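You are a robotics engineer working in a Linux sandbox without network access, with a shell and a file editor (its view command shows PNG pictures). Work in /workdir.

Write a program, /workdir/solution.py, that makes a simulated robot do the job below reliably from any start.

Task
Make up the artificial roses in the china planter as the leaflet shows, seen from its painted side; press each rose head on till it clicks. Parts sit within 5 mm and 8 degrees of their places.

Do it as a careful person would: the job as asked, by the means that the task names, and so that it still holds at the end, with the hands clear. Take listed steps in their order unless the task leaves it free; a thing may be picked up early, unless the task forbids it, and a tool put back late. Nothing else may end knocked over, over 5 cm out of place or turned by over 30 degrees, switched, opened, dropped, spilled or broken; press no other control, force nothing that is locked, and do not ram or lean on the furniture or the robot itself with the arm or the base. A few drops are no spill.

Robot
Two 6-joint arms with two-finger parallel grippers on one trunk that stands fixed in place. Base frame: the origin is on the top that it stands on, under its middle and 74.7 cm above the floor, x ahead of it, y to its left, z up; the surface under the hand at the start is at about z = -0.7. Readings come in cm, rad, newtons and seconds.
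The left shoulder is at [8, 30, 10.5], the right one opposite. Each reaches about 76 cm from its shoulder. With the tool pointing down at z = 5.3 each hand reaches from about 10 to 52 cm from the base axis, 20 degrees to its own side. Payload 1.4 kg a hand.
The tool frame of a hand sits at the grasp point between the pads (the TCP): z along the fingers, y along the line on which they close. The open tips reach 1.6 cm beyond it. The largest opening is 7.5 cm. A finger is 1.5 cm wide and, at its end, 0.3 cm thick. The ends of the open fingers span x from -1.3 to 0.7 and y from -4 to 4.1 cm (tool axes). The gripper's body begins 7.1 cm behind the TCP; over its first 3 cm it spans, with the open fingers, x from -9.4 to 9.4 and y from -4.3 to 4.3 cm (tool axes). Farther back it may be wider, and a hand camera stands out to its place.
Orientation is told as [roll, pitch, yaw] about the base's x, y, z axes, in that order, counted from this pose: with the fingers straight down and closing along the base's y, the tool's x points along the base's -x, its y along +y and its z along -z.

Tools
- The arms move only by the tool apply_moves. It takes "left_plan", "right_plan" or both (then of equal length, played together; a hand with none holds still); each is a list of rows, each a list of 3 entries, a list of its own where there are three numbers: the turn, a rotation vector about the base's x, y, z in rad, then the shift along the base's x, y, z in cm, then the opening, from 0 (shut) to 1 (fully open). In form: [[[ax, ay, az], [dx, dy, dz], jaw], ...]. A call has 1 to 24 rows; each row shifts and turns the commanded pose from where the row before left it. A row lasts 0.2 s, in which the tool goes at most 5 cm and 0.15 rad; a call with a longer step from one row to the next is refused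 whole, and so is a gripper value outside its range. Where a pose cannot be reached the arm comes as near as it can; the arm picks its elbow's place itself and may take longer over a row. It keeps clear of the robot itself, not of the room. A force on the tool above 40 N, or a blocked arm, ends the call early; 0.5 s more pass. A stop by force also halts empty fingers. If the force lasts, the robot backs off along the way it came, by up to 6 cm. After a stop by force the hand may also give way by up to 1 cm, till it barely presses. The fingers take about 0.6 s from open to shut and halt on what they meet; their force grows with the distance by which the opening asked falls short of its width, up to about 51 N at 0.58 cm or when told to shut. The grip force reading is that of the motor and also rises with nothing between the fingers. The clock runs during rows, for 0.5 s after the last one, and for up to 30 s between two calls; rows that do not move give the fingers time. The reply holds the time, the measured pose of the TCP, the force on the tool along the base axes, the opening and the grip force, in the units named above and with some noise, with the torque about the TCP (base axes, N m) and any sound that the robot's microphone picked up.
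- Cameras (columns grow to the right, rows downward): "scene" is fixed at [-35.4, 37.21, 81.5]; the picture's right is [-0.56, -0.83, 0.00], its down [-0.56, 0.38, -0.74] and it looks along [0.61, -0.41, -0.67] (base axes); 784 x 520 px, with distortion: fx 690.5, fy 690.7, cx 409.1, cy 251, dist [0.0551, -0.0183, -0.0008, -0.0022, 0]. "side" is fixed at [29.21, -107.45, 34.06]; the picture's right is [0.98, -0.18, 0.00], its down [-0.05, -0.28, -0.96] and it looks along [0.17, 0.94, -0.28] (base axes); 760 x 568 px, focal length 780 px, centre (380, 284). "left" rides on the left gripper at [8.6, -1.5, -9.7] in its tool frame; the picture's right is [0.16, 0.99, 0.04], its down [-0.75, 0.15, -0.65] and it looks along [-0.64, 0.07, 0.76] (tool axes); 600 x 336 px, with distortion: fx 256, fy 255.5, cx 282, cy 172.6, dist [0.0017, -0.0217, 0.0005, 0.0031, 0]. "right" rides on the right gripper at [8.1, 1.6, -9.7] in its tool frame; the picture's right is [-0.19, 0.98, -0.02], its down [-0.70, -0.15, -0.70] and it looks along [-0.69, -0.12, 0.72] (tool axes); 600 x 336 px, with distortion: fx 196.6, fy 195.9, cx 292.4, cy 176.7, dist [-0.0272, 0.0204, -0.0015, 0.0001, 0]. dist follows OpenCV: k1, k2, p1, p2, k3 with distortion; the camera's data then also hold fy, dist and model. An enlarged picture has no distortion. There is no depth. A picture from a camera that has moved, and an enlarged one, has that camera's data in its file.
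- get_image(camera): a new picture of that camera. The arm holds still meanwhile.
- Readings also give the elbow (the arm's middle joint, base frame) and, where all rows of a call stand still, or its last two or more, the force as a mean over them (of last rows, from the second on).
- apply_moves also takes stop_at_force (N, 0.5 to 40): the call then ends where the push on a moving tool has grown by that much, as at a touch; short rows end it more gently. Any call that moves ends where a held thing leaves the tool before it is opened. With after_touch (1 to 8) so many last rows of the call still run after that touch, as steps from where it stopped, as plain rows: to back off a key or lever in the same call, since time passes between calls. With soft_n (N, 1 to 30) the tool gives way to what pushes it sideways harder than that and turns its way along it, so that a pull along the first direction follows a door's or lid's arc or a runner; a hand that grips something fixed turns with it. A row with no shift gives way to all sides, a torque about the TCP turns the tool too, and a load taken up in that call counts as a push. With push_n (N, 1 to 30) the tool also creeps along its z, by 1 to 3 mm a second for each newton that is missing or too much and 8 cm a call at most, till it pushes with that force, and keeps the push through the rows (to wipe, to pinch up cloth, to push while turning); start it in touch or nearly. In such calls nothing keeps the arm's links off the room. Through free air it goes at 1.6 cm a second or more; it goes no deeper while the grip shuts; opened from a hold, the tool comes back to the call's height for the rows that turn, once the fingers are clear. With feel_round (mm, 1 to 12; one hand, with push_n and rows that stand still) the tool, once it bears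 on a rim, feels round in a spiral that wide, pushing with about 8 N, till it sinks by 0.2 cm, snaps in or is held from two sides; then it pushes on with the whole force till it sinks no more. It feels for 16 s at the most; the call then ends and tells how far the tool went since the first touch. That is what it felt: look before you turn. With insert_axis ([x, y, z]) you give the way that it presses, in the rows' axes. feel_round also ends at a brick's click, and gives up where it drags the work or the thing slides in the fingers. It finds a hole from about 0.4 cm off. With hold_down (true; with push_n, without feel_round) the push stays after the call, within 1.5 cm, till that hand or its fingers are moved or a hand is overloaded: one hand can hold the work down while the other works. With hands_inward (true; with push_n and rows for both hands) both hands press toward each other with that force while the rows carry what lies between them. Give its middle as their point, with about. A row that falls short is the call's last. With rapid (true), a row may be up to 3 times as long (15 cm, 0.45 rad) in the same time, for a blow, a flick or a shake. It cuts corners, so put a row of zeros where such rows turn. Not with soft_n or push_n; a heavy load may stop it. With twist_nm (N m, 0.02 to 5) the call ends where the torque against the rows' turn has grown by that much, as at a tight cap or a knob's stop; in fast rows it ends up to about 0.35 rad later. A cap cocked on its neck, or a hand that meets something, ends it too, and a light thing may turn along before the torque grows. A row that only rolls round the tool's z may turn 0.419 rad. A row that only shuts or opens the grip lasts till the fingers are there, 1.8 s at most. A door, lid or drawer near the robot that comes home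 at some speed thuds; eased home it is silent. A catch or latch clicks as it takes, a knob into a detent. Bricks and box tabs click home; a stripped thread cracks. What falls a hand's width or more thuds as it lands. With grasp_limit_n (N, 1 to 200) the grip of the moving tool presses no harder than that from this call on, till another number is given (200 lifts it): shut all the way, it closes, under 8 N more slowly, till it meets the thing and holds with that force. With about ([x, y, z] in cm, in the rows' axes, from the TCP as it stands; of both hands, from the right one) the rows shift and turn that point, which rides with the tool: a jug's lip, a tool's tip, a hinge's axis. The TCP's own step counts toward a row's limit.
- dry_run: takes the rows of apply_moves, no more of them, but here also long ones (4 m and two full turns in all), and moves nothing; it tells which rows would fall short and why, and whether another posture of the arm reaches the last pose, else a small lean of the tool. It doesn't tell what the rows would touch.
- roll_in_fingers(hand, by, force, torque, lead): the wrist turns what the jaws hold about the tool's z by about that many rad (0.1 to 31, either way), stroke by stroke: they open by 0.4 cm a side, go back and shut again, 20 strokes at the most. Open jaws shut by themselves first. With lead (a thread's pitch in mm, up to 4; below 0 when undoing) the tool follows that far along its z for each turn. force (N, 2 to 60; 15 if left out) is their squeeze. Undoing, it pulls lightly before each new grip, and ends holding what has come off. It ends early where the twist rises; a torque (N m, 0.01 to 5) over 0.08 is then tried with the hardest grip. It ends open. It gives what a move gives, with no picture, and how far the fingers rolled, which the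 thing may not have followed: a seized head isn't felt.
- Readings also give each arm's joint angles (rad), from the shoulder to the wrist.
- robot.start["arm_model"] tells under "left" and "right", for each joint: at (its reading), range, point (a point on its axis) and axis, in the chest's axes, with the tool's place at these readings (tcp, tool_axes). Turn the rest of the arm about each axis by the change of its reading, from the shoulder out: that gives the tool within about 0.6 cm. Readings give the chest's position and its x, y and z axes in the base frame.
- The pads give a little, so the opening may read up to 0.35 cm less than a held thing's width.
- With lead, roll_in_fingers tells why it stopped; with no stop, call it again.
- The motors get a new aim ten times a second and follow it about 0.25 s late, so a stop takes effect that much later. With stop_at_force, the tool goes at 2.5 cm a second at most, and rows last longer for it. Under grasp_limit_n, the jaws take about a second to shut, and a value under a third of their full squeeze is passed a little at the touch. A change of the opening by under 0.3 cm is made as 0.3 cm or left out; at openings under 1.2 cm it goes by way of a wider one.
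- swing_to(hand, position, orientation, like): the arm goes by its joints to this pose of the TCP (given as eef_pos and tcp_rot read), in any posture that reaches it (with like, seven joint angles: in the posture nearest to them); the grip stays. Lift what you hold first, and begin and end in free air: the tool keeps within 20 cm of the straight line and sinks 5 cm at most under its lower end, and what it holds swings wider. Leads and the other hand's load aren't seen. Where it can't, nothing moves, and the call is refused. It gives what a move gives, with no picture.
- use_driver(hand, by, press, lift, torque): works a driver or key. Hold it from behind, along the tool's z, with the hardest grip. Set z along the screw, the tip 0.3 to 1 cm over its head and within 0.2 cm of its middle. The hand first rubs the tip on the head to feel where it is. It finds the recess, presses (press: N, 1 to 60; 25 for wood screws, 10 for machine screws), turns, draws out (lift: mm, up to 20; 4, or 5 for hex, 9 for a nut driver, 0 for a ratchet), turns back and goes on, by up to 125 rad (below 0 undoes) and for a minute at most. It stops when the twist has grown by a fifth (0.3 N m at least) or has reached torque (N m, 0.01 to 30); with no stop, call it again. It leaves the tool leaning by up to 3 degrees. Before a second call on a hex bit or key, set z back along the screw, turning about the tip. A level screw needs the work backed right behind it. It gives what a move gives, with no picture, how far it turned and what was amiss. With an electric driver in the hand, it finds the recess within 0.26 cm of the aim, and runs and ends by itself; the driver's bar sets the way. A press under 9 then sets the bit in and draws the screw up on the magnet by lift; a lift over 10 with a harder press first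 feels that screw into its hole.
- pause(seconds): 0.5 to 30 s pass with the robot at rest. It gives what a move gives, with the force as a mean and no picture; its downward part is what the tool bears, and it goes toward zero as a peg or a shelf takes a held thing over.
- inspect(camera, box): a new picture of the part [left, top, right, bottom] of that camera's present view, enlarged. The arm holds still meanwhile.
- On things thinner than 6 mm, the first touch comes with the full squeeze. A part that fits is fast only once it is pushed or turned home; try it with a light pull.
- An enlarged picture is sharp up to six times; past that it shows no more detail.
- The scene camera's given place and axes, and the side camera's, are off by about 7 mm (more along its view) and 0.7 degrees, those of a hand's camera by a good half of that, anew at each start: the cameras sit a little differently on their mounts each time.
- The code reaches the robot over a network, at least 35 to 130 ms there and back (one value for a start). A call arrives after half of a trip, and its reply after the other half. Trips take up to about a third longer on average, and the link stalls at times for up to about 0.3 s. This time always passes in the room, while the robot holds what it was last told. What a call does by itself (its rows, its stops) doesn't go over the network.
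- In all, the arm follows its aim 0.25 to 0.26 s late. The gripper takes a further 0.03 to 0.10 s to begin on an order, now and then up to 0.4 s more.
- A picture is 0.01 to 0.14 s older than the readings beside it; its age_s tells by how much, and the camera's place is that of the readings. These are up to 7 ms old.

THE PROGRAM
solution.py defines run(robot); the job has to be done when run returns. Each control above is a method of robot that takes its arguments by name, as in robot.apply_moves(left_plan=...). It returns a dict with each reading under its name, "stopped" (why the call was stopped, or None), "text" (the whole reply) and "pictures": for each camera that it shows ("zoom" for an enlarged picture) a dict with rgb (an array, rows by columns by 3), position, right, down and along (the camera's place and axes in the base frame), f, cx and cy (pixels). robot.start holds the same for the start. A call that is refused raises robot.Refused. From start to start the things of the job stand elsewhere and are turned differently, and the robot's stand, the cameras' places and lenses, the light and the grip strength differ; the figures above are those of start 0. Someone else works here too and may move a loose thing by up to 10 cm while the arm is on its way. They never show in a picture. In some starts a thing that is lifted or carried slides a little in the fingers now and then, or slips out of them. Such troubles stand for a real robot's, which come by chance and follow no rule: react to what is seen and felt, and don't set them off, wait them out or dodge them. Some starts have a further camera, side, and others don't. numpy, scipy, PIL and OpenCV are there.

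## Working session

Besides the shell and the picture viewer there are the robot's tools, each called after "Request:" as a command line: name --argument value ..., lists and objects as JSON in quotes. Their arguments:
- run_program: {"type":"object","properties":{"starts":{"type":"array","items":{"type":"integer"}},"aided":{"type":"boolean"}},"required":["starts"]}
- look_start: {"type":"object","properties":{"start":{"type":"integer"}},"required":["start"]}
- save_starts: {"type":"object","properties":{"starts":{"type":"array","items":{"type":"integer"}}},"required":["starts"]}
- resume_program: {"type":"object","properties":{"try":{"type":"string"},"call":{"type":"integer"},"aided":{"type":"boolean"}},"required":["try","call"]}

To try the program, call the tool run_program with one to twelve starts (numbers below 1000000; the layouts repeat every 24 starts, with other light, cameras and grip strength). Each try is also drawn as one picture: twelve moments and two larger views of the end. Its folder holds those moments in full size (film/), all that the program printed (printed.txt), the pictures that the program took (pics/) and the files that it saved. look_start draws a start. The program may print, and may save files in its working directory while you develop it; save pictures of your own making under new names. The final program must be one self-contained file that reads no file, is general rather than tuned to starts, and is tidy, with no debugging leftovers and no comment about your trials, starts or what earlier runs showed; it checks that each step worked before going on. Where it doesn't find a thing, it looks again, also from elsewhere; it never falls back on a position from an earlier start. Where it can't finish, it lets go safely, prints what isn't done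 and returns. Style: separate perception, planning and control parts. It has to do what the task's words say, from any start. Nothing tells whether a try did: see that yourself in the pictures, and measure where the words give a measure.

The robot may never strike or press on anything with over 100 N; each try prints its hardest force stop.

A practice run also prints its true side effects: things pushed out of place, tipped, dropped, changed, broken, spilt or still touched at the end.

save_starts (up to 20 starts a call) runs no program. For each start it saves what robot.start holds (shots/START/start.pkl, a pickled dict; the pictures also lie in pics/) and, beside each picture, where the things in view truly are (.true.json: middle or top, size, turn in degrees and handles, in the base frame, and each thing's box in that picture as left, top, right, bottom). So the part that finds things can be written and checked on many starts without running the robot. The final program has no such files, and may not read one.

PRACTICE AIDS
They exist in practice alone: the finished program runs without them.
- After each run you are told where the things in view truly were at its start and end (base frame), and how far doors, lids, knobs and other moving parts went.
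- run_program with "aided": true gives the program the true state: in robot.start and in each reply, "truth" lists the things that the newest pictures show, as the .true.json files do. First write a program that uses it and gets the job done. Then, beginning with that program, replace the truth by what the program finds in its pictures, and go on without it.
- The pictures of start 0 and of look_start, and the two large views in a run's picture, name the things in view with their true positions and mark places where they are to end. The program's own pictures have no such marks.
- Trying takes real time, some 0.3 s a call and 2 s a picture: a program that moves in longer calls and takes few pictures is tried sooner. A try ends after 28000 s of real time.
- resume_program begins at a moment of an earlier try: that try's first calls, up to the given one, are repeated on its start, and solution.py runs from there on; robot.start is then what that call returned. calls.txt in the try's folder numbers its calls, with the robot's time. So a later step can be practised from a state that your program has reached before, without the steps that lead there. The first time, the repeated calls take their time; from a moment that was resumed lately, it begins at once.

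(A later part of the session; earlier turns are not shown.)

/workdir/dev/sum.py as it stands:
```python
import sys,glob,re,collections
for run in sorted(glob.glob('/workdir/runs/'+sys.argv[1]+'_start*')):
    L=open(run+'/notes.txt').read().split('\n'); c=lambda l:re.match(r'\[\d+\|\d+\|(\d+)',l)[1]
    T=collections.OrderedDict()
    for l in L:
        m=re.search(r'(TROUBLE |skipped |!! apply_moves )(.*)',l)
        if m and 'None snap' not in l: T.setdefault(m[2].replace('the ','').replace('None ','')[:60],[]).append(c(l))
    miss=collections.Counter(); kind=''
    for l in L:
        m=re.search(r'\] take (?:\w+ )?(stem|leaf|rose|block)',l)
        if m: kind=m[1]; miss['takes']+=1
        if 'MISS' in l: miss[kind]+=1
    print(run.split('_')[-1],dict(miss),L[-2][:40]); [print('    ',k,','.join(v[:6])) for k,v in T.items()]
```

```bash
cd /workdir && cat src/70_inspect.py src/60_arm.py
```

```text
class Inspector:
    """Finds the parts with the hands' cameras, and keeps their poses up to date."""

    SURE = 0.5          # share of a part that has to show its colour for a fit to count
    DOUBTS = {"planter": doubt(0.8, 0.6, 0.0, 0.06, 0.02), "block": doubt(0.8, 0.6, 0.02, 0.06, 0.02),
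              "stem": doubt(0.5, 0.6, 0.04, 0.05), "leaf": doubt(0.7, 0.6, 0.06, 0.1), "rose": doubt(0.7, 0.6, 0.06, 0.1)}
    HELD_DOUBTS = {"block": doubt(0.4, 0.4, 0.04, 0.02), "stem": doubt(0.25, 0.35, 0.06),
                   "leaf": doubt(0.3, 0.3, 0.1, 0.08), "rose": doubt(0.35, 0.35, 0.1)}
    BASE_DOUBTS = {"planter": doubt(0.4, 0.3, 0.0, 0.015), "block": doubt(0.3, 0.3, 0.004, 0.012),
                   "stem": doubt(0.45, 0.3, 0.02)}
    JOINT_ELEVATIONS = {"block": (0.25, 0.8), "stem": (0.4, 0.85), "leaf": (0.0, 0.5), "rose": (-0.05, 0.35)}

    def __init__(self, station, leaflet):
        self.station = station
        views = station.overview(station.table, 14)
        self.palette = Palette({hand: np.median(whites, axis=0) for hand, whites in leaflet.whites.items()}, views)
        for more in (8, 8, 0):
            survey = Survey(views, self.palette, station.table)
            parts, unsure = survey.find_kit(leaflet.floor)
            if not (unsure and more):
                break
            views += station.overview(station.table, more)
        station.parts, station.floor = parts, parts[0].foot[2]
        station.table = station.table[within(survey.region, station.table, -3.0)]
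        station.fixtures.update(rack=rack_solid(rack_round(parts[2:7], station.floor), parts[0].scale),
                                wall=wall_solid(leaflet.sheet, parts))

    def take_stock(self):
        """Looks closely at every part; the planter and the block give the kit's size and the table's height."""
        station = self.station
        planter, block = station.parts[:2]
        for part in (block, planter, block):
            self.locate(part)
        for _ in range(3):
            if self.painted_side(planter) > 0:
                planter.pose = planter.pose @ pose(rot_z(math.pi))
            if not self.track(planter, []):
                break
        station.floor, scale = np.mean([(part.foot[2], part.scale) for part in (planter, block)], axis=0)
        for part in station.parts:
            part.scale = scale
        station.parts[2:7] = self.racked_stems(station.parts[2:7])
        for part in [part for part in station.parts[2:] if not self.examine(part)]:
            self.locate(part)

    def racked_stems(self, stems):
        """The stems in the rack, told apart in views from beside it."""
        station, scale, views = self.station, stems[0].scale, []
        rack = rack_round(stems, station.floor)
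        tips = apply(rack, scale * grid(RACK_HOLES, [0], [7.0, 20.0]))
        for low, high in ((0.05, 0.45), (0.3, 0.8), (0.1, 0.6), (0.3, 1.0)):
            beside = [apply(rack, 99 * ALONG)] + [view.eye for view in views[-1:]]
            views += filter(None, [station.look_at(tips, 2.0, (low, high), beside, stems)])
            if len(views) > 1:
                clear, found = Survey(views, self.palette, tips).stems_in(rack, scale)
                if clear > 0.35:
                    station.fixtures["rack"] = rack_solid(rack_round(found, station.floor), scale)
                    return found
        return stems

    def painted_side(self, planter):
        """The sign of the planter's y on its painted side."""
        station, eyes = self.station, []
        near = -np.sign(planter.pose[:3, 1] @ planter.foot)
        for side in (near, -near) * 3:
            face = planter.at(grid(np.linspace(-5, 5, 60), [side * (PLANTER[1] / 2 + 0.05)], np.linspace(1.6, 4.0, 12)))
            view = station.look_at(face[::53], 1.5, (0.15, 0.95), [planter.at(ALONG * 99), *eyes[-1:]])
            if view:
                shown, middle = view.shows(face, 2, station.wedges()), face.mean(0)
                detail = view.pixels_per_cm(middle) * side * unit(view.eye - middle) @ planter.pose[:3, 1]
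                if shown.mean() > 0.4 and detail > 6:
                    paint = sample(np.float32(self.palette.mask(view, "paint")), view.project(face[shown])[None]).mean()
                    note("paint", side, near, paint, detail)
                    if not 0.01 < paint < 0.04:
                        return side if paint > 0.02 else -side
                eyes.append(view.eye)
        raise Trouble("the planter's painted side could not be told")

    def fit(self, part, views, spread, guesses=None):
        """Fits a part to views. If they do not bear it out, it is left as it was."""
        before = part.pose, part.scale
        if place_part(part, views, self.palette, self.station.wedges([part]), spread, guesses) > self.SURE:
            return True
        part.pose, part.scale = before
        return False

    def examine(self, part):
        """Looks at a part from two sides; tells whether it is about where it was believed to be."""
        station, views = self.station, []
        lying = is_lying(part, station.floor)
        for elevation in ((0.6, 1.25), (0.15, 0.7)) if lying else ((0.1, 0.8), (0.1, 0.6)):
            sight = [view.eye for view in views], [part]
            view = (station.look_at(part.extent(), 3.0, elevation, *sight)
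                    or station.look_at(part.extent(), 3.0, (-0.4, 1.5), *sight))
            views += [view] if view else []
        return self.fit(part, views, self.DOUBTS[part.kind], resting_poses(part, station.floor))

    def search(self, part, radius):
        """Looks over the table within a radius of a lost part. Gives the poses that it may have, likeliest first."""
        station, spread, poses = self.station, self.DOUBTS[part.kind], []
        cells = station.table[length((station.table - part.middle)[:, :2]) < radius]
        if len(cells) < 8:
            return [part.pose]
        survey = Survey(station.overview(cells, min(5 + len(cells) // 25, 14)), self.palette, cells)
        survey.hide([other for other in station.parts if other is not part])
        found = [item for rest in REST_POSES[part.kind][:3]
                 for item in survey.candidates(part.name, station.floor, part.scale, spread, rest)]
        while found:
            best = max(found, key=lambda item: item[0])[1]
            found = [item for item in found if length(item[1].middle - best.middle) > 3]
            poses.append(best.pose)
        return poses

    def locate(self, part):
        """Makes sure of a part's pose, and searches for it if it has gone."""
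        for radius, count in ((0, 1), (18, 1), (200, 2), (200, 3)):
            for guess in self.search(part, radius)[:count] if radius else [part.pose]:
                part.pose = guess
                if self.examine(part):
                    return
        raise Trouble(f"the {part.name} was not found")

    def retrace(self, step):
        """Finds a part that was let go or lost; if that was over its base, it has most likely sunk to its seat."""
        part, before = step.part, step.part.pose
        if step.offset < 3:
            part.pose = step.seat
            if self.examine(part):
                return
            part.pose = before
        self.locate(part)

    def track(self, planter, mounted):
        """Tells whether the planter has moved; if so, the parts mounted in it go with it."""
        before, corners = planter.pose, planter.extent()
        self.locate(planter)
        if planter.pose[:3, 0] @ before[:3, 0] < 0:
            planter.pose = planter.pose @ pose(rot_z(math.pi))
        if length(planter.extent() - corners).max() < 0.8:
            planter.pose = before
            return False
        for part in mounted:
            part.pose = planter.pose @ inverse(before) @ part.pose
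        return True

    def confirm(self, arm, part):
        """Checks that a part still lies before the hand, and corrects its place across the fingers."""
        station, before, middle = self.station, part.pose, part.middle
        view = station.view(arm, part.extent(), 2.5)
        if view.shows(np.vstack([part.extent(), middle]), 0, station.wedges([part])).mean() < 0.3:
            return
        spread = doubt(0.6, 0.2, 0.01, 0.05)
        if not self.fit(part, [view], spread, slid_poses(part)) or length(part.middle - middle) > 1.0:
            raise Trouble(f"the {part.name} is not where it was")
        closing = arm.pose[:3, 1]
        note("  confirm", (part.middle - middle) @ arm.pose[:3, :3])
        part.pose = shifted(before, closing * (closing @ (part.middle - middle)))

    def watch(self, arm, step):
        """Finds a held part and its base in the same pictures, with the other hand brought up to look on."""
        station, part, base = self.station, step.part, step.base
        points, before = self.joint_points(step), (part.pose, base.pose)
        views = [station.view(arm, points, 1.5)]
        eyes = [view.eye for view in views if view.shows(points).mean() > 0.4]
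        for widen in (1, 1, 2, 3):
            view = station.look_at(points, 1.5, self.JOINT_ELEVATIONS[part.kind], eyes, [part, base])
            view = view or station.look_at(points, 1.5, (-0.1, 1.1), eyes, [part, base])
            if view:
                views.append(view), eyes.append(view.eye)
            if len(eyes) > 1:
                part.pose, base.pose = before
                eyes = self.fit_joint(arm, step, views, widen)
                if self.crossing(eyes, step.mouth) > 0.35:
                    return arm.hold(part)
        part.pose, base.pose = before
        raise Trouble(f"the {part.name} could not be seen over the {base.name}")

    def measure(self, arm, step):
        """Looks again at a held part and its base. Tells whether both were seen."""
        station, points, before = self.station, self.joint_points(step), (step.part.pose, step.base.pose)
        views = [station.view(each, points, 1.0) for each in station.arms]
        eyes = self.fit_joint(arm, step, views, 0)
        if self.crossing(eyes, step.mouth) < 0.35 and step.sunk < 0:
            view = station.look_at(points, 1.0, self.JOINT_ELEVATIONS[step.part.kind], eyes, [step.part, step.base])
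            if view:
                step.part.pose, step.base.pose = before
                eyes = self.fit_joint(arm, step, views + [view], 0)
        if not eyes:
            step.part.pose, step.base.pose = before
        arm.hold(step.part)
        return bool(eyes)

    @staticmethod
    def joint_points(step):
        if step.part.kind == "block":
            return np.vstack([step.part.extent(), step.base.extent()])
        low = 0.1 if step.part.kind == "stem" else -1.5 - max(step.sunk, 0)
        return np.vstack([step.mouth + ring(0.7, z, 4)[1:] for z in np.linspace(low, max(1 - step.sunk, low + 2), 3)])

    @staticmethod
    def crossing(eyes, point):
        """The sine of the widest angle, seen from above, at which two eyes' lines of sight cross at a point."""
        bearings = np.array([bearing(eye - point) for eye in eyes])
        return np.abs(np.sin(bearings[:, None] - bearings)).max(initial=0.0)

    def fit_joint(self, arm, step, views, widen):
        """Fits a held part and its base, and gives the eyes of the views that show both.

        They are searched for first if widen > 0, or if the part does not seem to be where it was in the fingers.
        """
        part, base, wedges = step.part, step.base, self.station.wedges
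        spreads = [self.HELD_DOUBTS[part.kind], self.BASE_DOUBTS[base.kind]]
        if widen:
            slipped = list(shifted(part.pose, np.outer([-0.7, -1.4], UP)))
            for thing, spread, pivot, more in zip((part, base), spreads, (arm.pose[:3, 3], step.mouth), (slipped, [])):
                seen = patches(thing, views, self.palette, wedges([thing]), widen, 8 if part.kind == "block" else 14)
                guesses = (slid_poses(thing) if part.kind == "block" else [thing.pose]) + more
                search_guesses(thing, [patch for patch in seen if patch], guesses, widen * spread, widen * spread, pivot)
        spreads = [np.minimum(spread, doubt(0.2, 0.2, 0.05, 0.05)) for spread in spreads]
        seen = [patches(thing, views, self.palette, wedges([thing]), 0.3, 16 if part.kind == "block" else 35)
                for thing in (part, base)]
        drifts = [0.04 if view.hand == arm.hand else 0.35 for view in views]
        support = fit_edges([part, base], seen, spreads, drifts, step.mouth)
        note("  joint", widen, support.ravel(), [round(float(colour_share(s)), 2) for s in seen], "rel", part.foot - step.mouth, "tilt", part.axis[:2], base.axis[:2], "twist", step.twist, "slip", apply(inverse(arm.pose), part.foot) - arm.grip[:3, 3], "cross", self.crossing([v.eye for v in views], step.mouth))
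        if not widen and step.sunk < 0.3 and support[0].min() < 0.56:
            return self.fit_joint(arm, step, views, 1)
        return [view.eye for view, share in zip(views, support.min(0)) if share > 0.4]

    def check(self, step):
        """Finds a part that was let go at its seat, first from where the hands are."""
        part = step.part
        views = [self.station.view(arm, part.extent(), 1.5) for arm in self.station.arms]
        if not (self.fit(part, views, self.DOUBTS[part.kind] * [1, 1, 1, 0.5, 0.5, 0.5, 0.01]) and step.seated):
            self.retrace(step)
        if part.kind == "stem" and step.seated:
            self.station.stem_axes.append(part.axis)
        note("check", part.name, "offset", step.offset, "high", step.depth - step.sunk, "twist", step.twist, step.seated)

    def is_askew(self, step):
        """Looks slantwise into the finished row from two sides, to see if a leaf has turned or its stem leans."""
        station, leaf, stem, views = self.station, step.part, step.base, []
        points = np.vstack([np.linspace(stem.at((BLOCK[2] + 0.5) * UP), stem.top - 1.5 * UP, 8), leaf.extent()])
        beside = [step.planter.at(99 * ALONG), step.planter.at(99 * ACROSS)]
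        for elevation in ((0.05, 0.45), (0.05, 0.45), (0.0, 0.8)):
            view = station.look_at(points, 1.5, elevation, beside, [stem, leaf]) if len(views) < 2 else None
            if view:
                views, beside[1] = views + [view], view.eye
        stem.pose = turned(stem.pose, rot_between(stem.axis, station.plumb), step.pivot)
        self.fit(stem, views, doubt(0.25, 0.0, 0.022))
        leaf.pose = step.seat
        if not self.fit(leaf, views, doubt(0.1, 0.25, 0.04, 0.15), resting_poses(leaf, station.floor)):
            self.examine(leaf)
        note("askew", step.base.name, step.along, "twist", step.twist, "lean", np.round(1000 * (step.base.axis - self.station.plumb)[:2]), self.crossing([v.eye for v in views], stem.top))
        return abs(step.twist) > 0.1 or station.leans(stem)


# =============================================================================================
# Control
# =============================================================================================

FRICTION_BAND = np.array([5.0, 11.0, 12.0, 12.5, 10.0, 5.5]) / 1000   # a joint trails its aim by this
JOINT_STIFFNESS = np.array([80.0, 80.0, 80.0, 10.0, 10.0, 10.0])      # N m per rad
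AIM_TRIES = grid(*[np.linspace(-1, 1, 9)] * 3)
AIM_SCATTER = grid(*[(-0.05, 0.05)] * 3)


class Link:
    """Makes the calls to the robot, and hands the readings in each reply to both arms."""

    def __init__(self, robot):
        self.robot, self.arms, self.sounds = robot, [], ""

    def call(self, name, **arguments):
        try:
            reply = getattr(self.robot, name)(**arguments)
        except self.robot.Refused as refusal:
            raise Trouble(f"{name} was refused: {refusal}") from refusal
        for arm in self.arms:
            if arm.hand + "_eef_pos" in reply:
                arm.take_reading(reply)
        self.sounds += str(reply.get("heard") or "")
        return reply


class Arm:
    """Moves one arm in calibrated coordinates, allowing for its friction, play and sag."""

    def __init__(self, link, hand):
        self.link, self.hand, self.motors = link, hand, MOTORS[hand]
        self.band, self.play = np.array([-FRICTION_BAND, FRICTION_BAND]), np.zeros(6)
        self.jaw, self.read, self.held, self.grip = 1.0, None, None, None
        self.reserved = []          # postures that the other arm has to leave free
        self.take_reading(link.robot.start)
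        self.aim = self.motors.forward(self.read)
        self.lens = link.robot.start["pictures"][hand]
        axes = rot_exp(rot_log(np.c_[self.lens["right"], self.lens["down"], self.lens["along"]]))
        self.given_mount = inverse(self.aim) @ pose(axes, self.lens["position"])
        self.adopt(Calibration(hand, self.given_mount))

    def adopt(self, calibration):
        self.chain, self.mount = calibration.chain, calibration.mount
        self.bias, self.backlash = calibration.bias, calibration.backlash

    def take_reading(self, reply):
        position, orientation, a = (reply[f"{self.hand}_{name}"] for name in ("eef_pos", "tcp_rot", "joint angles"))
        self.posture, side = {"position": position, "orientation": orientation, "like": a}, SIDE[self.hand]
        q = self.motors.solve(pose(Rotation.from_euler("xyz", orientation).as_matrix() @ TOOL_DOWN, position))[0]
        coarse = np.array([-side * a[0], a[1], a[3], a[4], -side * (a[5] - math.pi / 2), -side * a[6]])
        q = q if np.abs(q - coarse).max() < 0.05 else coarse
        if self.read is not None:
            self.play = np.clip(self.play + (q - self.read) / np.maximum(self.backlash, 1e-5), -1, 1)
        self.read = q
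        self.width, self.squeeze = (float(reply[f"{self.hand}_{name}"]) for name in ("gripper_width", "finger_force"))
        self.force = np.array(reply[self.hand + "_wrist_force"], float)
        if self.held:
            self.bring_along(self.held)

    def hold(self, part):
        """From now on the part, as it is placed, rides with the hand."""
        self.held, self.grip = part, inverse(self.pose) @ part.pose
        self.bring_along(part)

    def bring_along(self, part):
        """Moves a held part with the hand. Leaves and roses give in the grip."""
        part.pose = self.pose @ self.grip
        if part.kind in ("leaf", "rose"):
            full = 2 * part.scale * (PETALS[1][0] if self.width > 2.2 else HUB_RADIUS)
            squash = np.clip(1 - (self.width + 0.08) / full, 0, 0.35)
            part.form = np.eye(3) - squash * np.outer(self.grip[1, :3], self.grip[1, :3])

    def release(self):
        if self.held:
            self.held.form = np.eye(3)
        self.held = None

    def grips(self, part):
        """Whether the fingers stand about as far apart as the part is thick."""
        handling = HANDLING[part.kind]
        return handling.least < self.width / part.scale < handling.most

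    @property
    def joints(self):
        return self.read + self.bias(self.read) + sag(self.read) - self.backlash * self.play

    @property
    def pose(self):
        return self.chain.forward(self.joints)

    @property
    def parked(self):
        return np.array([1.0 * SIDE[self.hand], -0.55, 1.45, 1.35, 0, 0])

    def balls(self, q=None):
        return np.column_stack(arm_balls(self.chain.links(self.joints if q is None else q), self.width, self.mount))

    def motor_angles(self, q):
        return q - self.bias(q) - sag(q)

    def lead(self):
        """How far each joint's aim lies ahead of its reading."""
        return self.motors.solve(self.aim)[0] - self.read

    def send(self, aims, **options):
        """Plays a list of aims for the tool, one row each."""
        for first in range(0, len(aims), 24):
            rows, aim = [], self.aim
            for T in aims[first:first + 24]:
                turn = np.round(rot_log(T[:3, :3] @ aim[:3, :3].T), 3)
                shift = np.round(T[:3, 3] - aim[:3, 3], 2)
                aim = pose(rot_exp(turn) @ aim[:3, :3], aim[:3, 3] + shift)
                rows.append([turn.tolist(), shift.tolist(), self.jaw])
            reply = self.link.call("apply_moves", **{self.hand + "_plan": rows}, **options)
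            self.aim, stopped = aim, reply["stopped"] or ""
            if stopped or any("out of reach" in key for key in reply):
                for arm in self.link.arms:
                    arm.reset_aim()
                if not stopped and length((self.aim - aim)[:3, 3]) > 1.5:
                    stopped = "out of reach"
            for arm in self.link.arms:
                arm.check_hold(stopped)
            if stopped:
                raise Trouble(f"the {self.hand} arm stopped short: {stopped}")

    def reset_aim(self):
        """Aims the arm at where it is, since after a stop the robot's aim is not known."""
        self.aim = self.motors.forward(self.read)
        with contextlib.suppress(Trouble):
            self.link.call("swing_to", hand=self.hand, **self.posture)

    def check_hold(self, stopped):
        part = self.held
        if part and ("left the tool" in stopped or not self.grips(part)):
            self.release()
            raise Dropped(f"the {part.name} slipped out of the fingers")

    def rows_along(self, corners, speed):
        """Aims for a run through motor angles that eases in and out."""
        fine = np.vstack([np.linspace(a, b, 3 + int(np.abs(b - a).max() / 0.05))[:-1]
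                          for a, b in zip(corners, corners[1:])] + [corners[-1]])
        change = np.diff(self.motors.forward(fine), axis=0)
        effort = np.max([length(change[:, :3, 3]) / 4.4, np.abs(np.diff(fine, axis=0)).max(1) / 0.2,
                         np.linalg.norm(change[:, :3, :3], axis=(1, 2)) / math.sqrt(2) / 0.135], axis=0)
        along = np.r_[0, np.cumsum(effort + 1e-6)] / speed
        pace = np.r_[0.5, np.ones(math.ceil(along[-1]) - 1), 0.5]
        marks = np.cumsum(pace) / pace.sum() * along[-1]
        rows = np.array([np.interp(marks, along, fine[:, j]) for j in range(6)]).T
        return list(self.motors.forward(np.clip(rows, JOINT_LOW + 0.012, JOINT_HIGH - 0.012)))

    def follow(self, path, speed=1.0, smooth=False):
        """Runs through joint-space waypoints, resting at each unless they lie on a smooth line."""
        corners = [self.motors.solve(self.aim)[0]] + [self.motor_angles(q) for q in path]
        aims = []
        for run in [corners] if smooth else zip(corners, corners[1:]):
            aims += self.rows_along(run, speed)
            aims.append(aims[-1])
        self.band += 0.3 * (np.array([-FRICTION_BAND, FRICTION_BAND]) - self.band)
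        self.send(aims + aims[-1:])

    def glide(self, target, speed=0.3):
        """Moves the tool to a pose on a straight line, each joint's aim leading by its friction."""
        start = self.pose
        shares = np.linspace(0, 1, 5)[:, None]
        turn = rot_log(target[:3, :3] @ start[:3, :3].T)
        line = pose(rot_exp(shares * turn) @ start[:3, :3], start[:3, 3] + shares * (target[:3, 3] - start[:3, 3]))
        q, room = self.chain.solve(line)
        if room[1:].min() < -0.05:
            raise Trouble(f"a straight move of the {self.hand} arm is out of reach")
        steps = np.diff(q, axis=0)
        self.follow(np.vstack([q[0] + 0.1 * steps[0], q[1:]])
                    + 0.8 * FRICTION_BAND * np.tanh(np.vstack([steps[0], steps]) / 0.002), speed, smooth=True)

    def slide(self, shift, pace=1.0):
        """Shifts the aim along a straight line, pace cm a row."""
        count = max(1, math.ceil(length(shift) / pace))
        self.send([shifted(self.aim, shift * (k + 1) / count) for k in range(count)])

    def wiggle(self, radius):
        """Runs the aim once round a level circle, which frees a part that has jammed."""
        circle = heading(np.linspace(0, 2.5 * math.pi, 14)) * np.r_[0.5, np.ones(12), 0.5][:, None]
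        self.send([*shifted(self.aim, radius * circle), self.aim])

    def nudge(self, shift, point=(0, 0, 0), weights=(1, 1, 0.5), pace=0.6):
        """Shifts a point of the tool, picking the aim that gets it there through the joints' friction."""
        links = self.motors.links(self.read)
        response = jacobian(links, apply(links[-1], point))[:3]
        to_joints = np.linalg.inv(jacobian(links, links[-1][:3, 3]))[:, :3]
        lead, before, best = self.lead(), self.read, np.array(shift, float)
        for reach in (1.2, 0.35, 0.1, 0.03):
            tries = best + reach * AIM_TRIES
            leads = lead + (tries[:, None] + AIM_SCATTER) @ to_joints.T
            steps = leads - np.clip(leads, *self.band)
            slack = np.clip(steps, -self.backlash * (1 + self.play), self.backlash * (1 - self.play))
            misses = ((steps - slack) @ response.T - shift) * weights
            cost = (misses ** 2).sum(2).mean(1) + 1e-5 * (((leads - steps) / FRICTION_BAND) ** 2).sum(2).mean(1)
            best = tries[np.argmin(cost)]
        self.slide(best, pace)
        lead, step = self.lead(), self.read - before
        for row, sign in enumerate((-1, 1)):
            at_edge = (sign * step > 0.002 + 2 * self.backlash) | (sign * lead > sign * self.band[row])
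            limits = np.sort([sign * 0.1 * FRICTION_BAND, sign * 2.2 * FRICTION_BAND], axis=0)
            self.band[row] = np.clip(self.band[row] + 0.5 * at_edge * (lead - self.band[row]), *limits)

    def settle(self, target, point=(0, 0, 0), across=0.05, height=0.12, tries=6):
        """Brings a point of the tool to a place, within the given errors if it can."""
        for attempt in range(tries):
            miss = target - apply(self.pose, point)
            if length(miss[:2]) < across * (1 + 0.1 * attempt) and abs(miss[2]) < height:
                return True
            if attempt and length(self.force) > 9:
                break
            self.nudge(miss, point, (1, 1, min(1.0, 1.3 * across / height)))
        return False

    def presser(self, point):
        """Gives a function that pushes a point of the tool straight down with a force, keeping it in line."""
        start, correction = self.motors.forward(self.read), np.zeros(6)

        def push(force, **options):
            tool = shifted(start, UP * (self.motors.forward(self.read) - start)[2, 3])
            q = self.motors.solve(tool)[0]
            correction[:] = np.clip(correction + 0.6 * (q - self.read), -0.08, 0.08)
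            torque = jacobian(self.motors.links(q), apply(tool, point))[2] * force / 100
            aims = self.rows_along([self.motors.solve(self.aim)[0], q + correction - torque / JOINT_STIFFNESS], 0.4)
            self.send(aims + aims[-1:], **options)
        return push

    def set_opening(self, width, force=None, rows=3):
        self.jaw = float(np.clip(width / FULL_OPENING, 0, 1))
        self.send([self.aim] * rows, **({"grasp_limit_n": float(force)} if force else {}))

    def close_on(self, part):
        """Shuts the fingers on a part, and anew if they come to squeeze it far harder than they were asked to."""
        force = HANDLING[part.kind].force
        self.set_opening(0.0, force, 5)
        for _ in range(5):
            if self.squeeze > 3 * force and self.grips(part):
                self.set_opening(opening_for(part, RELEASE))
                self.set_opening(0.0, force, 5)

    def photograph(self, points=None, margin=0.0):
        """An undistorted picture from the hand's camera, enlarged round the points if some are given."""
        lens = View(self.lens, self.pose @ self.mount)
        low, high = np.zeros(2), lens.size
        if points is not None:
            pixels = np.clip(lens.project(points), 0, lens.size)
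            span = (np.ptp(pixels, axis=0) + 2 * margin * lens.pixels_per_cm(points.mean(0))) / lens.size
            span = np.clip(span.max(), 1 / 6, 1) * lens.size
            low = np.clip((pixels.min(0) + pixels.max(0) - span) / 2, 0, lens.size - span)
            high = low + span
        return self.link.call("inspect", camera=self.hand, box=[round(v) for v in (*low, *high)])["pictures"]["zoom"]
```

```bash
cd /workdir && cat dev/L.py dev/ed.py dev/n.sh dev/b.sh; python3 dev/sum.py 055
```

```text
import sys,pickle,json,glob,os,time
sys.path.insert(0,'/workdir/dev'); os.chdir('/workdir')
from mont import mont
for _f in sorted(glob.glob('/workdir/src/*.py'))+['dev/hook.py']: exec(compile(open(_f).read(),_f,'exec'))
def note(*a): print(*[round(float(v),2) if isinstance(v,(float,np.floating)) else v for v in a])
def snaps(run,name=None):
    f=glob.glob(f"runs/{run}")[0]; return [(c,n,lambda d=d:_load(d,f)) for c,n,d in _records(f+"/snaps.pkl") if name in (None,n)]
def unpack(d):
    v=View.__new__(View); v.maps={}; v.__dict__.update(d); v.rgb=cv2.imdecode(d['rgb'],1); return v
def loadlog(run):
    D=pickle.load(open(f'runs/{run}/log.pkl','rb')); D['views']=[unpack(d) for d in D['views']]
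    D['close']=[(t,[unpack(d) for d in V]) for t,V in D.get('close',[])]
    S,size=D['sheet']; Lv=pose(rot_between(S[:3,2],sheet_pose(np.zeros(3),bearing(S[:3,2]))[:3,2])); D['sheet']=Lv@S,size
    for v in D['views']+[v for t,V in D['close'] for v in V]:
        v.camera=Lv@v.camera; v.balls=np.c_[apply(Lv,v.balls[:,:3]),v.balls[:,3]]; v.wedges=[np.c_[apply(Lv,w[:,:3]),w[:,3]] for w in v.wedges]
    return D
def save(ims,cols,f='/tmp/m.png'): cv2.imwrite(f,mont([np.ascontiguousarray(i[...,::-1]) for i in ims],cols))
def truth(s):
    th={}
    for f in glob.glob(f'shots/{s}/pics/*.true.json'):
        for t in json.load(open(f))['things']: th[(t['name'],tuple(t['centre']))]=t
    return list(th.values())
def draw(v,parts,col=(255,0,255),im=None):
    im=v.rgb.copy() if im is None else im
    for p in parts:
        P=p.at(p.shape.edges(apply(inverse(p.pose),v.eye)/p.scale)[0]); P=P[v.shows(P,0,p.wedges())]
        for u in v.project(P): cv2.circle(im,tuple(int(k) for k in np.round(u*8)),7,col,-1,cv2.LINE_AA,3)
        if p.kind=='rose': cv2.polylines(im,[cv2.convexHull(v.project(p.at(revolved(*PETALS))).astype(np.int32))],True,col,1)
    return im
import glob
def F(k): return glob.glob(f'/workdir/src/{k}*.py')[0] if k[0].isdigit() else k
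def sub(f,a,b,n=1):
    f=F(f); s=open(f).read(); assert a in s,(f,a); open(f,'w').write(s.replace(a,b) if n==0 else s.replace(a,b,n))
def between(f,a,b,new):
    f=F(f); s=open(f).read(); i=s.index(a); j=s.index(b,i+1) if b else len(s); open(f,'w').write(s[:i]+new+s[j:])
#!/bin/sh
awk -F'[|\\]]' -v a=$2 -v b=$3 '$3>=a && $3<=b' runs/$1/notes.txt | sed -E 's/^\[[0-9]+\|[0-9]+\|//; s/ +/ /g; s/\[ /[/g' | cut -c1-${4:-170}
#!/bin/sh
cd /workdir; python3 dev/build.py src/*.py dev/hook.py "$@" && python3 -m py_compile solution.py
start198 {'takes': 26, 'leaf': 1} [2530|217|1313] END 344 MB
     white rose did not click 822,888
     white rose is not where it was 995,1273,1311
     stopped in row 12 (right hand): held thing left tool; comman 1013
     white rose slipped out of fingers 1015
     stopped in row 1 (left hand): held thing left tool; commande 1066
     left arm stopped short: stopped in row 1 (left hand): held t 1068
     white rose could not be seen over long stem 1154
start199 {'takes': 15, 'stem': 1} [1468|113|858] END 304 MB
start200 {'takes': 24, 'stem': 1, 'leaf': 1} [1675|144|1012] END 351 MB
     hand did not get to leaf 287,605,655,672,693,711
     fingers missed leaf 564
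start201 {'takes': 20, 'leaf': 1, 'rose': 2} [1958|178|1149] END 338 MB
     short stem could not be brought over block 472
     a straight move of left arm is out of reach 485
     short stem cannot be placed as it is held 492,494
     thud 506
     fingers missed white rose 824
     a straight move of right arm is out of reach 867
     white rose is not where it was 894
start202 {'takes': 16, 'stem': 1} [1514|123|838] END 338 MB
     hand did not get to leaf 518
start203 {'takes': 20, 'stem': 1, 'leaf': 1, 'rose': 1} [1784|193|1000] END 341 MB
     fingers missed yellow rose 700
     yellow rose is not where it was 712
start205 {'takes': 18, 'stem': 1} [1820|192|1007] END 358 MB
start206 {'takes': 17, 'leaf': 1} [1513|114|853] END 321 MB
     red rose is not where it was 719
start207 {'takes': 21, 'stem': 1, 'leaf': 2} [2144|235|1204] END 376 MB
     stopped in row 8 (right hand): held thing left tool; command 876
     yellow rose slipped out of fingers 878
     no hand can get at pink rose 1087,1115,1129,1159,1173,1187
start211 {'takes': 19, 'leaf': 1, 'rose': 4} [1618|115|953] END 315 MB
start213 {'takes': 17, 'rose': 1} [1589|114|883] END 318 MB
start220 {'takes': 19, 'leaf': 2, 'rose': 1} [1674|133|948] END 315 MB
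```

```bash
cd /workdir && dev/n.sh 055_start198 790 900 190
```

```text
792] place white rose 1.27 0.97 [21.26 -15.88 -0.56] [-0.07 0. 1. ]
792] confirm [0.16 0. -0.23]
796] grip [-0.06 -0.01 0.07] 3.81 [-0.3 0.7 2.2] 16.7
798] carry -0.61 [-0.6 0.22 1.33 0.99 0.16 0.2 ]
802] joint 1 [0.86 0.61 0.77 0.9 ] [0.18, 0.94] rel [0.05 -0.4 1.85] tilt [-0.04 0.1 ] [-0. 0.] twist 0.0 slip [-0.06 -0.19 0.06] cross 0.95
809] joint 0 [0.67 0.64 0.87 0.89] [0.44, 0.58] rel [-0.02 0.04 0.18] tilt [0.01 -0.01] [-0. -0.] twist 0.0 slip [-0.03 -0.03 -0. ] cross 0.95
810] enter [-0.02 0.04] -0.19
811] enter [-0.1 0.11] 0.48
813] straight [-0.02 0.02 -0.04] 0.61 [0.2 0.3 1.1]
814] press 4.0 0.92 0.08 [-1.1 0. 2. ] 
815] press 7.5 1.26 0.19 [1.3 -1.1 8.3] 
816] press 11.0 1.51 0.15 [1.1 -1.8 11.8] 
817] press 14.5 1.66 0.16 [1.1 -0.6 13.7] 
818] press 18.0 1.72 0.19 [-0.1 -1.3 15.6] 
819] press 21.5 1.86 0.18 [-0.2 0.2 18.8] 
820] press 25.0 2.2 0.2 [0.4 -0.6 22.9] 
821] !! apply_moves None snap
822] TROUBLE the white rose did not click
826] carry -0.62 [-0.63 0.32 1.17 1.15 0.1 0.21]
831] joint 1 [0.63 0.47 0.4 0.18] [0.36, 0.88] rel [0.54 0.01 2.86] tilt [-0.05 0.09] [-0.02 0.01] twist 0.0 slip [-0.15 0.13 -0.09] cross 0.96
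836] joint 2 [0.76 0.72 0.64 0.57 0.39 0.45 0.65 0.57] [0.0, 0.84] rel [0.6 -0.06 3.17] tilt [0.06 -0.11] [-0.02 0. ] twist 0.0 slip [-0.07 0.13 -0.04] cross 0.99
845] joint 0 [0.48 0.54 0.88 0.91] [0.18, 0.82] rel [-0.16 0.24 0.02] tilt [0. -0.03] [-0.02 0. ] twist 0.0 slip [-0.03 0.04 0.1 ] cross 0.42
845] joint 1 [0.44 0.57 0.74 0.91] [0.1, 0.87] rel [-0.18 0.25 0.07] tilt [0.07 -0.09] [-0.01 0. ] twist 0.0 slip [-0.02 0.04 0.13] cross 0.42
854] joint 0 [0.48 0.57 0.88 0.91] [0.2, 0.7] rel [-0.18 0.25 0.02] tilt [0. -0.03] [-0.02 0. ] twist 0.0 slip [0.02 0.04 0.04] cross 0.43
854] joint 1 [0.52 0.7 0.8 0.91] [0.2, 0.91] rel [-0.06 -0.03 0. ] tilt [-0.02 0.06] [-0.02 0. ] twist 0.0 slip [-0.05 -0.07 0.09] cross 0.42
863] joint 0 [0.52 0.61 0.59 0.62] [0.05, 0.73] rel [0.14 -0.26 0.43] tilt [-0.02 -0. ] [-0.03 -0. ] twist 0.0 slip [-0.01 0.01 0.02] cross 0.43
863] joint 1 [0.56 0.64 0.81 0.92] [0.05, 0.82] rel [0.11 -0.19 0.02] tilt [0.01 0.01] [-0.03 -0.01] twist 0.0 slip [0.11 -0.01 -0.2 ] cross 0.43
871] joint 0 [0.56 0.64 0.53 0.71] [0.04, 0.9] rel [0.12 -0.2 0.36] tilt [-0.01 -0. ] [-0.03 -0.01] twist 0.0 slip [-0.01 0. 0.03] cross 0.43
875] enter [0.02 -0.14] -0.45
876] enter [0.15 -0.17] 0.23
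880] straight [-0.13 -0.23 -0.09] 0.53 [1.5 -1.4 -0.3]
881] press 4.0 1.19 0.35 [-1.3 0.4 2.3] 
882] press 7.5 1.34 0.3 [1.2 0.2 9.1] 
883] press 11.0 1.39 0.29 [0.9 -0.9 12.2] 
884] press 14.5 1.58 0.29 [0.4 -0.3 13.6] 
885] press 18.0 1.71 0.28 [-1.7 -0.3 17.3] 
886] press 21.5 2.34 0.29 [0.3 0. 21. ] 
888] TROUBLE the white rose did not click
892] carry -0.58 [-1.11 -0.12 2.5 0.11 0.07 0.12]
```

```bash
cd /workdir && cat src/65_station.py; cat dev/hook.py | head -80
```

```text
TALLEST_THING = 20.5


class Station:
    """Both arms and what is known of the table: moves safely, and takes pictures."""

    def __init__(self, robot):
        self.link = Link(robot)
        self.arms = self.link.arms = [Arm(self.link, hand) for hand in SIDE]
        self.fixtures = {"leaflet": (pose(position=(80, 0, 0)), (30, 60, 29), 0.0)}
        self.floor, self.parts, self.bare_spots, self.stem_axes = TALLEST_THING, [], [], []
        cells = grid(np.arange(-4.0, 80, 5), np.arange(-72.0, 74, 5), [2.0])
        self.table = cells[np.min([length((cells - arm.chain.foot)[:, :2]) for arm in self.arms], axis=0) < 72]

    def other(self, arm):
        return self.arms[self.arms[0] is arm]

    @property
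    def free_arms(self):
        return [arm for arm in self.arms if not arm.held]

    @property
    def plumb(self):
        """The way that is straight up at the planter, as its bare stems were seen to stand."""
        return unit(np.median(self.stem_axes, axis=0))

    def leans(self, stem):
        """A stem has some play in its hole: at rest it either stands plumb or leans on the hole's edge."""
        return angle_between(stem.axis, self.plumb) > 0.018

    def space(self, arm, opening=None, without=(), alone=False, extra=()):
        """The room that an arm has: now, or with the other arm parked, or with parts taken away or added."""
        solids = [part.solid() for part in (*self.parts, *extra) if part not in (*without, arm.held)]
        other, load = self.other(arm), None
        if arm.held:
            balls = arm.held.balls()
            load = np.c_[apply(arm.grip, balls[:, :3]), balls[:, 3]]
        others = [other.balls(q)[:-FINGER_COUNT] for q in other.reserved] + [other.balls(other.parked if alone else None)]
        return Space(arm, [*self.fixtures.values(), *solids], self.floor, np.vstack(others),
                     max(arm.width, arm.jaw * FULL_OPENING) if opening is None else opening, load)

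    def screens(self):
        """The fingers and fixtures, as wedges that block the sight."""
        return ([wedge for arm in self.arms for wedge in finger_wedges(arm.pose, arm.width)]
                + [solid_wedge(solid) for name, solid in self.fixtures.items() if name != "wall"])

    def wedges(self, without=()):
        return [wedge for part in self.parts if part not in without for wedge in part.wedges()]

    def view(self, arm, points=None, margin=0.0):
        balls = np.vstack([STAND_BALLS] + [each.balls()[:-FINGER_COUNT] for each in self.arms])
        return View(arm.photograph(points, margin), arm.pose @ arm.mount, arm.hand, balls, self.screens())

    def move(self, arm, q):
        if travel(q, arm.joints) > 1.5:
            path = plan_path(self.space(arm), arm.joints, q)
            if path is None:
                raise Trouble(f"no free way for the {arm.hand} arm")
            arm.follow(path, 0.7 if arm.held else 1.0)

    def visit(self, arm, postures):
        """Goes to each of the postures that it can get to."""
        for q in postures:
            try:
                self.move(arm, q)
            except Dropped:
                raise
            except Trouble as trouble:
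                note("skipped", trouble)
                continue
            yield q

    def park(self, arm):
        self.move(arm, arm.parked)

    def rise(self):
        """Lifts both hands straight up over everything, leaning them no more than the reach demands."""
        for arm in self.arms:
            start, path = arm.pose, []
            axis = np.cross(unit(start[:3, 3] - arm.chain.foot), UP)
            leans = rot_exp(np.linspace(0, 1, 21)[:, None] * unit(axis)) @ start[:3, :3]
            for height in np.linspace(start[2, 3] + 1, TALLEST_THING + 5, 8):
                q, room = arm.chain.solve(pose(leans, np.r_[start[:2, 3], height]))
                path.append(q[np.argmax(np.minimum(room, 0.05))])
            arm.follow(path, 0.7, smooth=True)
            arm.jaw = 0.0

    def overview(self, cells, count):
        """Pictures of some cells of the table from high up, in tiles."""
        arms = self.free_arms
        for arm in arms:
            self.park(arm)
            arm.jaw = 0.0
        spaces, views = [self.space(arm, 0.0) for arm in arms], []
        for space in spaces:
            space.floor = TALLEST_THING
        wedges = [solid_wedge(self.fixtures["leaflet"]), *(solid_wedge(part.solid()) for part in self.parts[:2])]
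        for arm, postures in zip(arms, plan_survey(spaces, arms, cells, wedges, count)):
            for _ in self.visit(arm, postures):
                lens = View(arm.lens, arm.pose @ arm.mount, None, arm.balls())
                shown = cells[lens.shows(cells, 0, wedges)]
                tiles = (lens.project(shown) > lens.size / 2) @ [1, 2]
                views += [self.view(arm, shown[tiles == tile], 3.0) for tile in range(4) if (tiles == tile).sum() > 3]
            self.park(arm)
        return views

    def look_at(self, points, margin, elevation, beside=(), without=()):
        """Takes the free arm that is better placed for it to where it sees the points. Gives its view, or None."""
        sight = points, self.screens(), self.wedges(without), beside, elevation
        plans = [(*plan_watch(self.space(arm, 0.0), arm, *sight), arm) for arm in self.free_arms]
        for _, q, arm in sorted(plans, key=lambda plan: -plan[0]):
            if q is not None:
                if self.space(arm).clearance(arm.joints)[0] > 1.0:
                    arm.jaw = 0.0
                for _ in self.visit(arm, [q]):
                    return self.view(arm, points, margin)
        return None


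class LeafletReader:
    """Finds the leaflet, and calibrates both arms on views of it."""

    def __init__(self, station):
        self.station, self.size = station, 1.0
        self.sightings, self.postures, self.whites = [], [], {hand: [] for hand in SIDE}
        self.sheet = self.find()
        station.fixtures.update(leaflet=leaflet_solid(self.sheet, 1.0, 5.0), wall=wall_solid(self.sheet, []))
        self.model = sheet_layout(4)
        self.reference = self.face()
        self.model = flatten(blur(self.reference, 1.3), np.linalg.inv(sheet_raster(SHEET_DETAIL)), 4)

    def find(self):
        """The sheet's rough pose."""
        planes = [sheet_pose(np.array([x, y, 13.0]), facing)
                  for x, y, facing in grid(np.arange(54, 92, 3.5), [-18, 0, 18], np.arange(-0.8, 0.81, 0.16))]
        for out, turn in ((16, 0.3), (20, 0.0), (24, 0.6)):
            found = []
            for arm in self.station.arms:
                side = SIDE[arm.hand]
                self.station.move(arm, arm.chain.solve(pose(tool_rotation(-side * turn, 0.8), (40, side * out, 28)))[0])
                view = self.station.view(arm)
                score, homography = search_sheet(view, planes, 14.0)
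                if score > 0.25:
                    sheet = sheet_from_homography(view, homography)
                    view = self.station.view(arm, apply(sheet, SHEET_POINTS), 5.0)
                    found.append((*align_sheet(view, sheet_to_picture(view, sheet), sheet_layout(4)), view))
            score, homography, view = max(found, key=lambda item: item[0], default=(0, None, None))
            if score > 0.55:
                return sheet_from_homography(view, homography)
        raise Trouble("the leaflet was not found")

    def face(self):
        """A flattened grey picture of the whole sheet, taken from in front of it."""
        for border in (2.5, 1.5, 0.5, 0.0, -1.0):
            corners = apply(self.sheet, grid(*np.linspace(-border, SHEET + border, 3).T, [0]))
            view = self.station.look_at(corners, 2.0, (0.3, 0.8), [corners[1]])
            score, homography = self.match(view) if view else (0.0, None)
            note("face", border, score)
            if score > 0.6:
                self.sheet = sheet_from_homography(view, homography)
                return flatten(view.rgb, sheet_to_picture(view, self.sheet), SHEET_DETAIL).mean(2)
        raise Trouble("the leaflet could not be seen as a whole")

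    @property
    def scaled(self):
        return self.sheet @ np.diag([self.size, self.size, 1, 1])

    @property
    def floor(self):
        """The table's height, as the leaflet's stand tells it."""
        return apply(self.scaled, (SHEET[0] / 2, SHEET[1], 0))[2] - 0.7

    def match(self, view):
        _, homography = search_sheet(view, [self.scaled @ pose(position=UP * depth) for depth in (-6, -3, 0, 3, 6)], 8.0)
        return (0.0, None) if homography is None else align_sheet(view, homography, self.model)

    def sight(self, arm):
        view = self.station.view(arm, apply(self.scaled, SHEET_POINTS), 3.0)
        _, homography = self.match(view)
        pairs = None if homography is None else match_sheet(view, homography, self.reference)
        if pairs is not None:
            self.sightings.append((view, *pairs))
            self.postures.append((arm.hand, arm.read + sag(arm.read), arm.play))
            self.whites[arm.hand].append(paper_white(flatten(view.rgb, cv2.findHomography(*pairs)[0], 4)))

    def calibrate(self, count):
        """Takes about count more views with each hand, and fits the arms to all views so far."""
        station = self.station
        for arm in station.arms:
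            wanted = len(self.whites[arm.hand]) + count
            for _ in range(3):
                missing = wanted - len(self.whites[arm.hand])
                if missing >= 2:
                    for _ in station.visit(arm, plan_calibration(station.space(arm), arm, self.sheet, missing)):
                        self.sight(arm)
            station.park(arm)
        if min(map(len, self.whites.values())) < 4:
            raise Trouble("the leaflet could not be seen well enough")
        mounts = {arm.hand: arm.given_mount for arm in station.arms}
        fitted, self.sheet, self.size = calibrate(self.postures, true_sheet_poses(self.sightings), mounts, self.sheet)
        for arm in station.arms:
            arm.adopt(fitted[arm.hand])
        station.fixtures.update(leaflet=leaflet_solid(self.sheet, self.size, 0.8),
                                wall=wall_solid(self.sheet, station.parts))

    def colours(self):
        """The roses' colours from left to right, once two close looks at the leaflet agree on them."""
        eyes, readings = [], []
        for _ in range(6):
            view = self.station.look_at(apply(self.scaled, SHEET_ROSES), 4.0, (0.3, 1.0), eyes[-1:])
            if view:
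                flat = flatten(blur(view.rgb, 1.0), sheet_to_picture(view, self.scaled), SHEET_DETAIL)
                colours = read_colours(flat, np.median(self.whites[view.hand], axis=0))
                if colours and colours in readings:
                    return colours
                eyes.append(view.eye), readings.append(colours)
        raise Trouble("the colours on the leaflet could not be read")


import weakref, resource, pickle, time, io, traceback
np.set_printoptions(precision=2, suppress=True, linewidth=220)
_T0 = time.time(); TRUTH = []; _PICS = {}
def note(*a):
    print(f"[{time.time()-_T0:.0f}|{time.process_time():.0f}|{Spy.calls}]", *[round(float(v), 2) if isinstance(v, (float, np.floating)) else v for v in a], file=open("notes.txt", "a"))
DRIFT = {}
def note_drift(seen, drifts, pivot):
    for row in seen:
        for p, d in zip(row, drifts):
            if p: DRIFT[p.view.camera.tobytes()] = d
class Spy:
    calls = 0
    def __init__(s, r): s.r = r; s.start = r.start; s.Refused = r.Refused; s.eat("start", {}, r.start)
    def eat(s, name, k, reply):
        with open("calls.pkl", "ab") as f: pickle.dump((Spy.calls, name, k, {a: b for a, b in reply.items() if a not in ("pictures", "text")}), f)
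        reply.pop("truth", None)
        for p in (reply.get("pictures") or {}).values():
            if name == "inspect": p["rgb"] = np.ascontiguousarray(p["rgb"]); _PICS[id(p["rgb"])] = Spy.calls, weakref.finalize(p["rgb"], _PICS.pop, id(p["rgb"]), None)
        if reply.get("stopped") or reply.get("heard"): note("  !!", name, reply.get("stopped"), reply.get("heard"))
    def __getattr__(s, name):
        def call(**k):
            Spy.calls += 1; reply = getattr(s.r, name)(**k); s.eat(name, k, reply); return reply
        return call
class _P(pickle.Pickler):
    def persistent_id(s, o):
        if isinstance(o, Spy): return ("robot", 0)
        if isinstance(o, type) and globals().get(o.__name__) is o: return ("class", o.__name__)
        if isinstance(o, Shape): return ("shape", next(n for n, x in SHAPES.items() if x is o))
        if isinstance(o, np.ndarray) and o.ndim == 3 and o.dtype == np.uint8: return ("pic", (_PICS[id(o)][0] if id(o) in _PICS else -1, o.shape))
@functools.cache
def _files(folder):
    import glob
    files = sorted(glob.glob(folder + "/pics/*_zoom.png"), key=lambda f: int(f.split("/")[-1].split("_")[0]))
    calls = [r[0] for r in _records(folder + "/calls.pkl") if r[1] == "inspect"]
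    return dict(zip(calls[::-1], files[::-1]))
def _load(data, folder, robot=None):
    class U(pickle.Unpickler):
        def persistent_load(s, p):
            if p[0] == "pic":
                im = cv2.imread(_files(folder)[p[1][0]]) if p[1][0] >= 0 else None
                return np.zeros(p[1][1], np.uint8) if im is None else np.ascontiguousarray(im[..., ::-1])
            return robot if p[0] == "robot" else globals()[p[1]] if p[0] == "class" else SHAPES[p[1]]
    import zlib
    return U(io.BytesIO(zlib.decompress(data))).load()
def _records(path):
    with open(path, "rb") as f:
        while True:
            try: yield pickle.load(f)
            except (EOFError, pickle.UnpicklingError): return
def _snap(cls, name):
    plain = getattr(cls, name)
    def wrapped(*a, **k):
        import zlib
        b = io.BytesIO(); _P(b).dump(a)
        with open("snaps.pkl", "ab") as f: pickle.dump((Spy.calls, name, zlib.compress(b.getvalue(), 1)), f)
        return plain(*a, **k)
    setattr(cls, name, wrapped)
def true_part(t):
    n = t["name"].replace("china ", "").replace("stem block", "block").replace("flower ", "").replace(" pair", "").replace(" head", "")
    if n not in SHAPES: return None
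    sh = SHAPES[n]; ext = np.ptp(sh.corners, axis=0)
    sc = t["size"][2] / (2 * sh.bulk[0]) if "stem" in n else max(t["size"][:2]) / {"planter": 26.5, "block": 25.1, "leaf": 11.1}.get(n, 4.7)
    R = rot_z(np.radians(t["yaw"] + 90 * (n == "leaf")))
    p = Part(n, pose(R, np.array(t["centre"]) - UP * t["size"][2] / 2), sc); p.t = t; return p
RESUME = None
KIT = ("planter", "block", *STEM_ROW, "leaf", *[c + " rose" for c in ROSE_COLOURS])
_run = run
def run(robot):
    for c, n in ((Inspector, "fit"), (Inspector, "fit_joint"), (Job, "take_step"), (Job, "fetch"), (Survey, "find_kit"), (Survey, "find"), (Fitter, "carry"), (Job, "finish")): _snap(c, n)
    robot = Spy(robot)
    try:
        if RESUME:
            folder = "/workdir/runs/" + RESUME[0]
            job = _load([r for r in _records(folder + "/snaps.pkl") if r[0] == RESUME[1] and r[1] in ("take_step", "finish", "fetch")][0][2], folder, robot)[0]
            job.steps = job.steps[:RESUME[2]]
            try: job.assemble(); job.review()
            except Trouble as t: print("gave up", t)
            job.finish()
```

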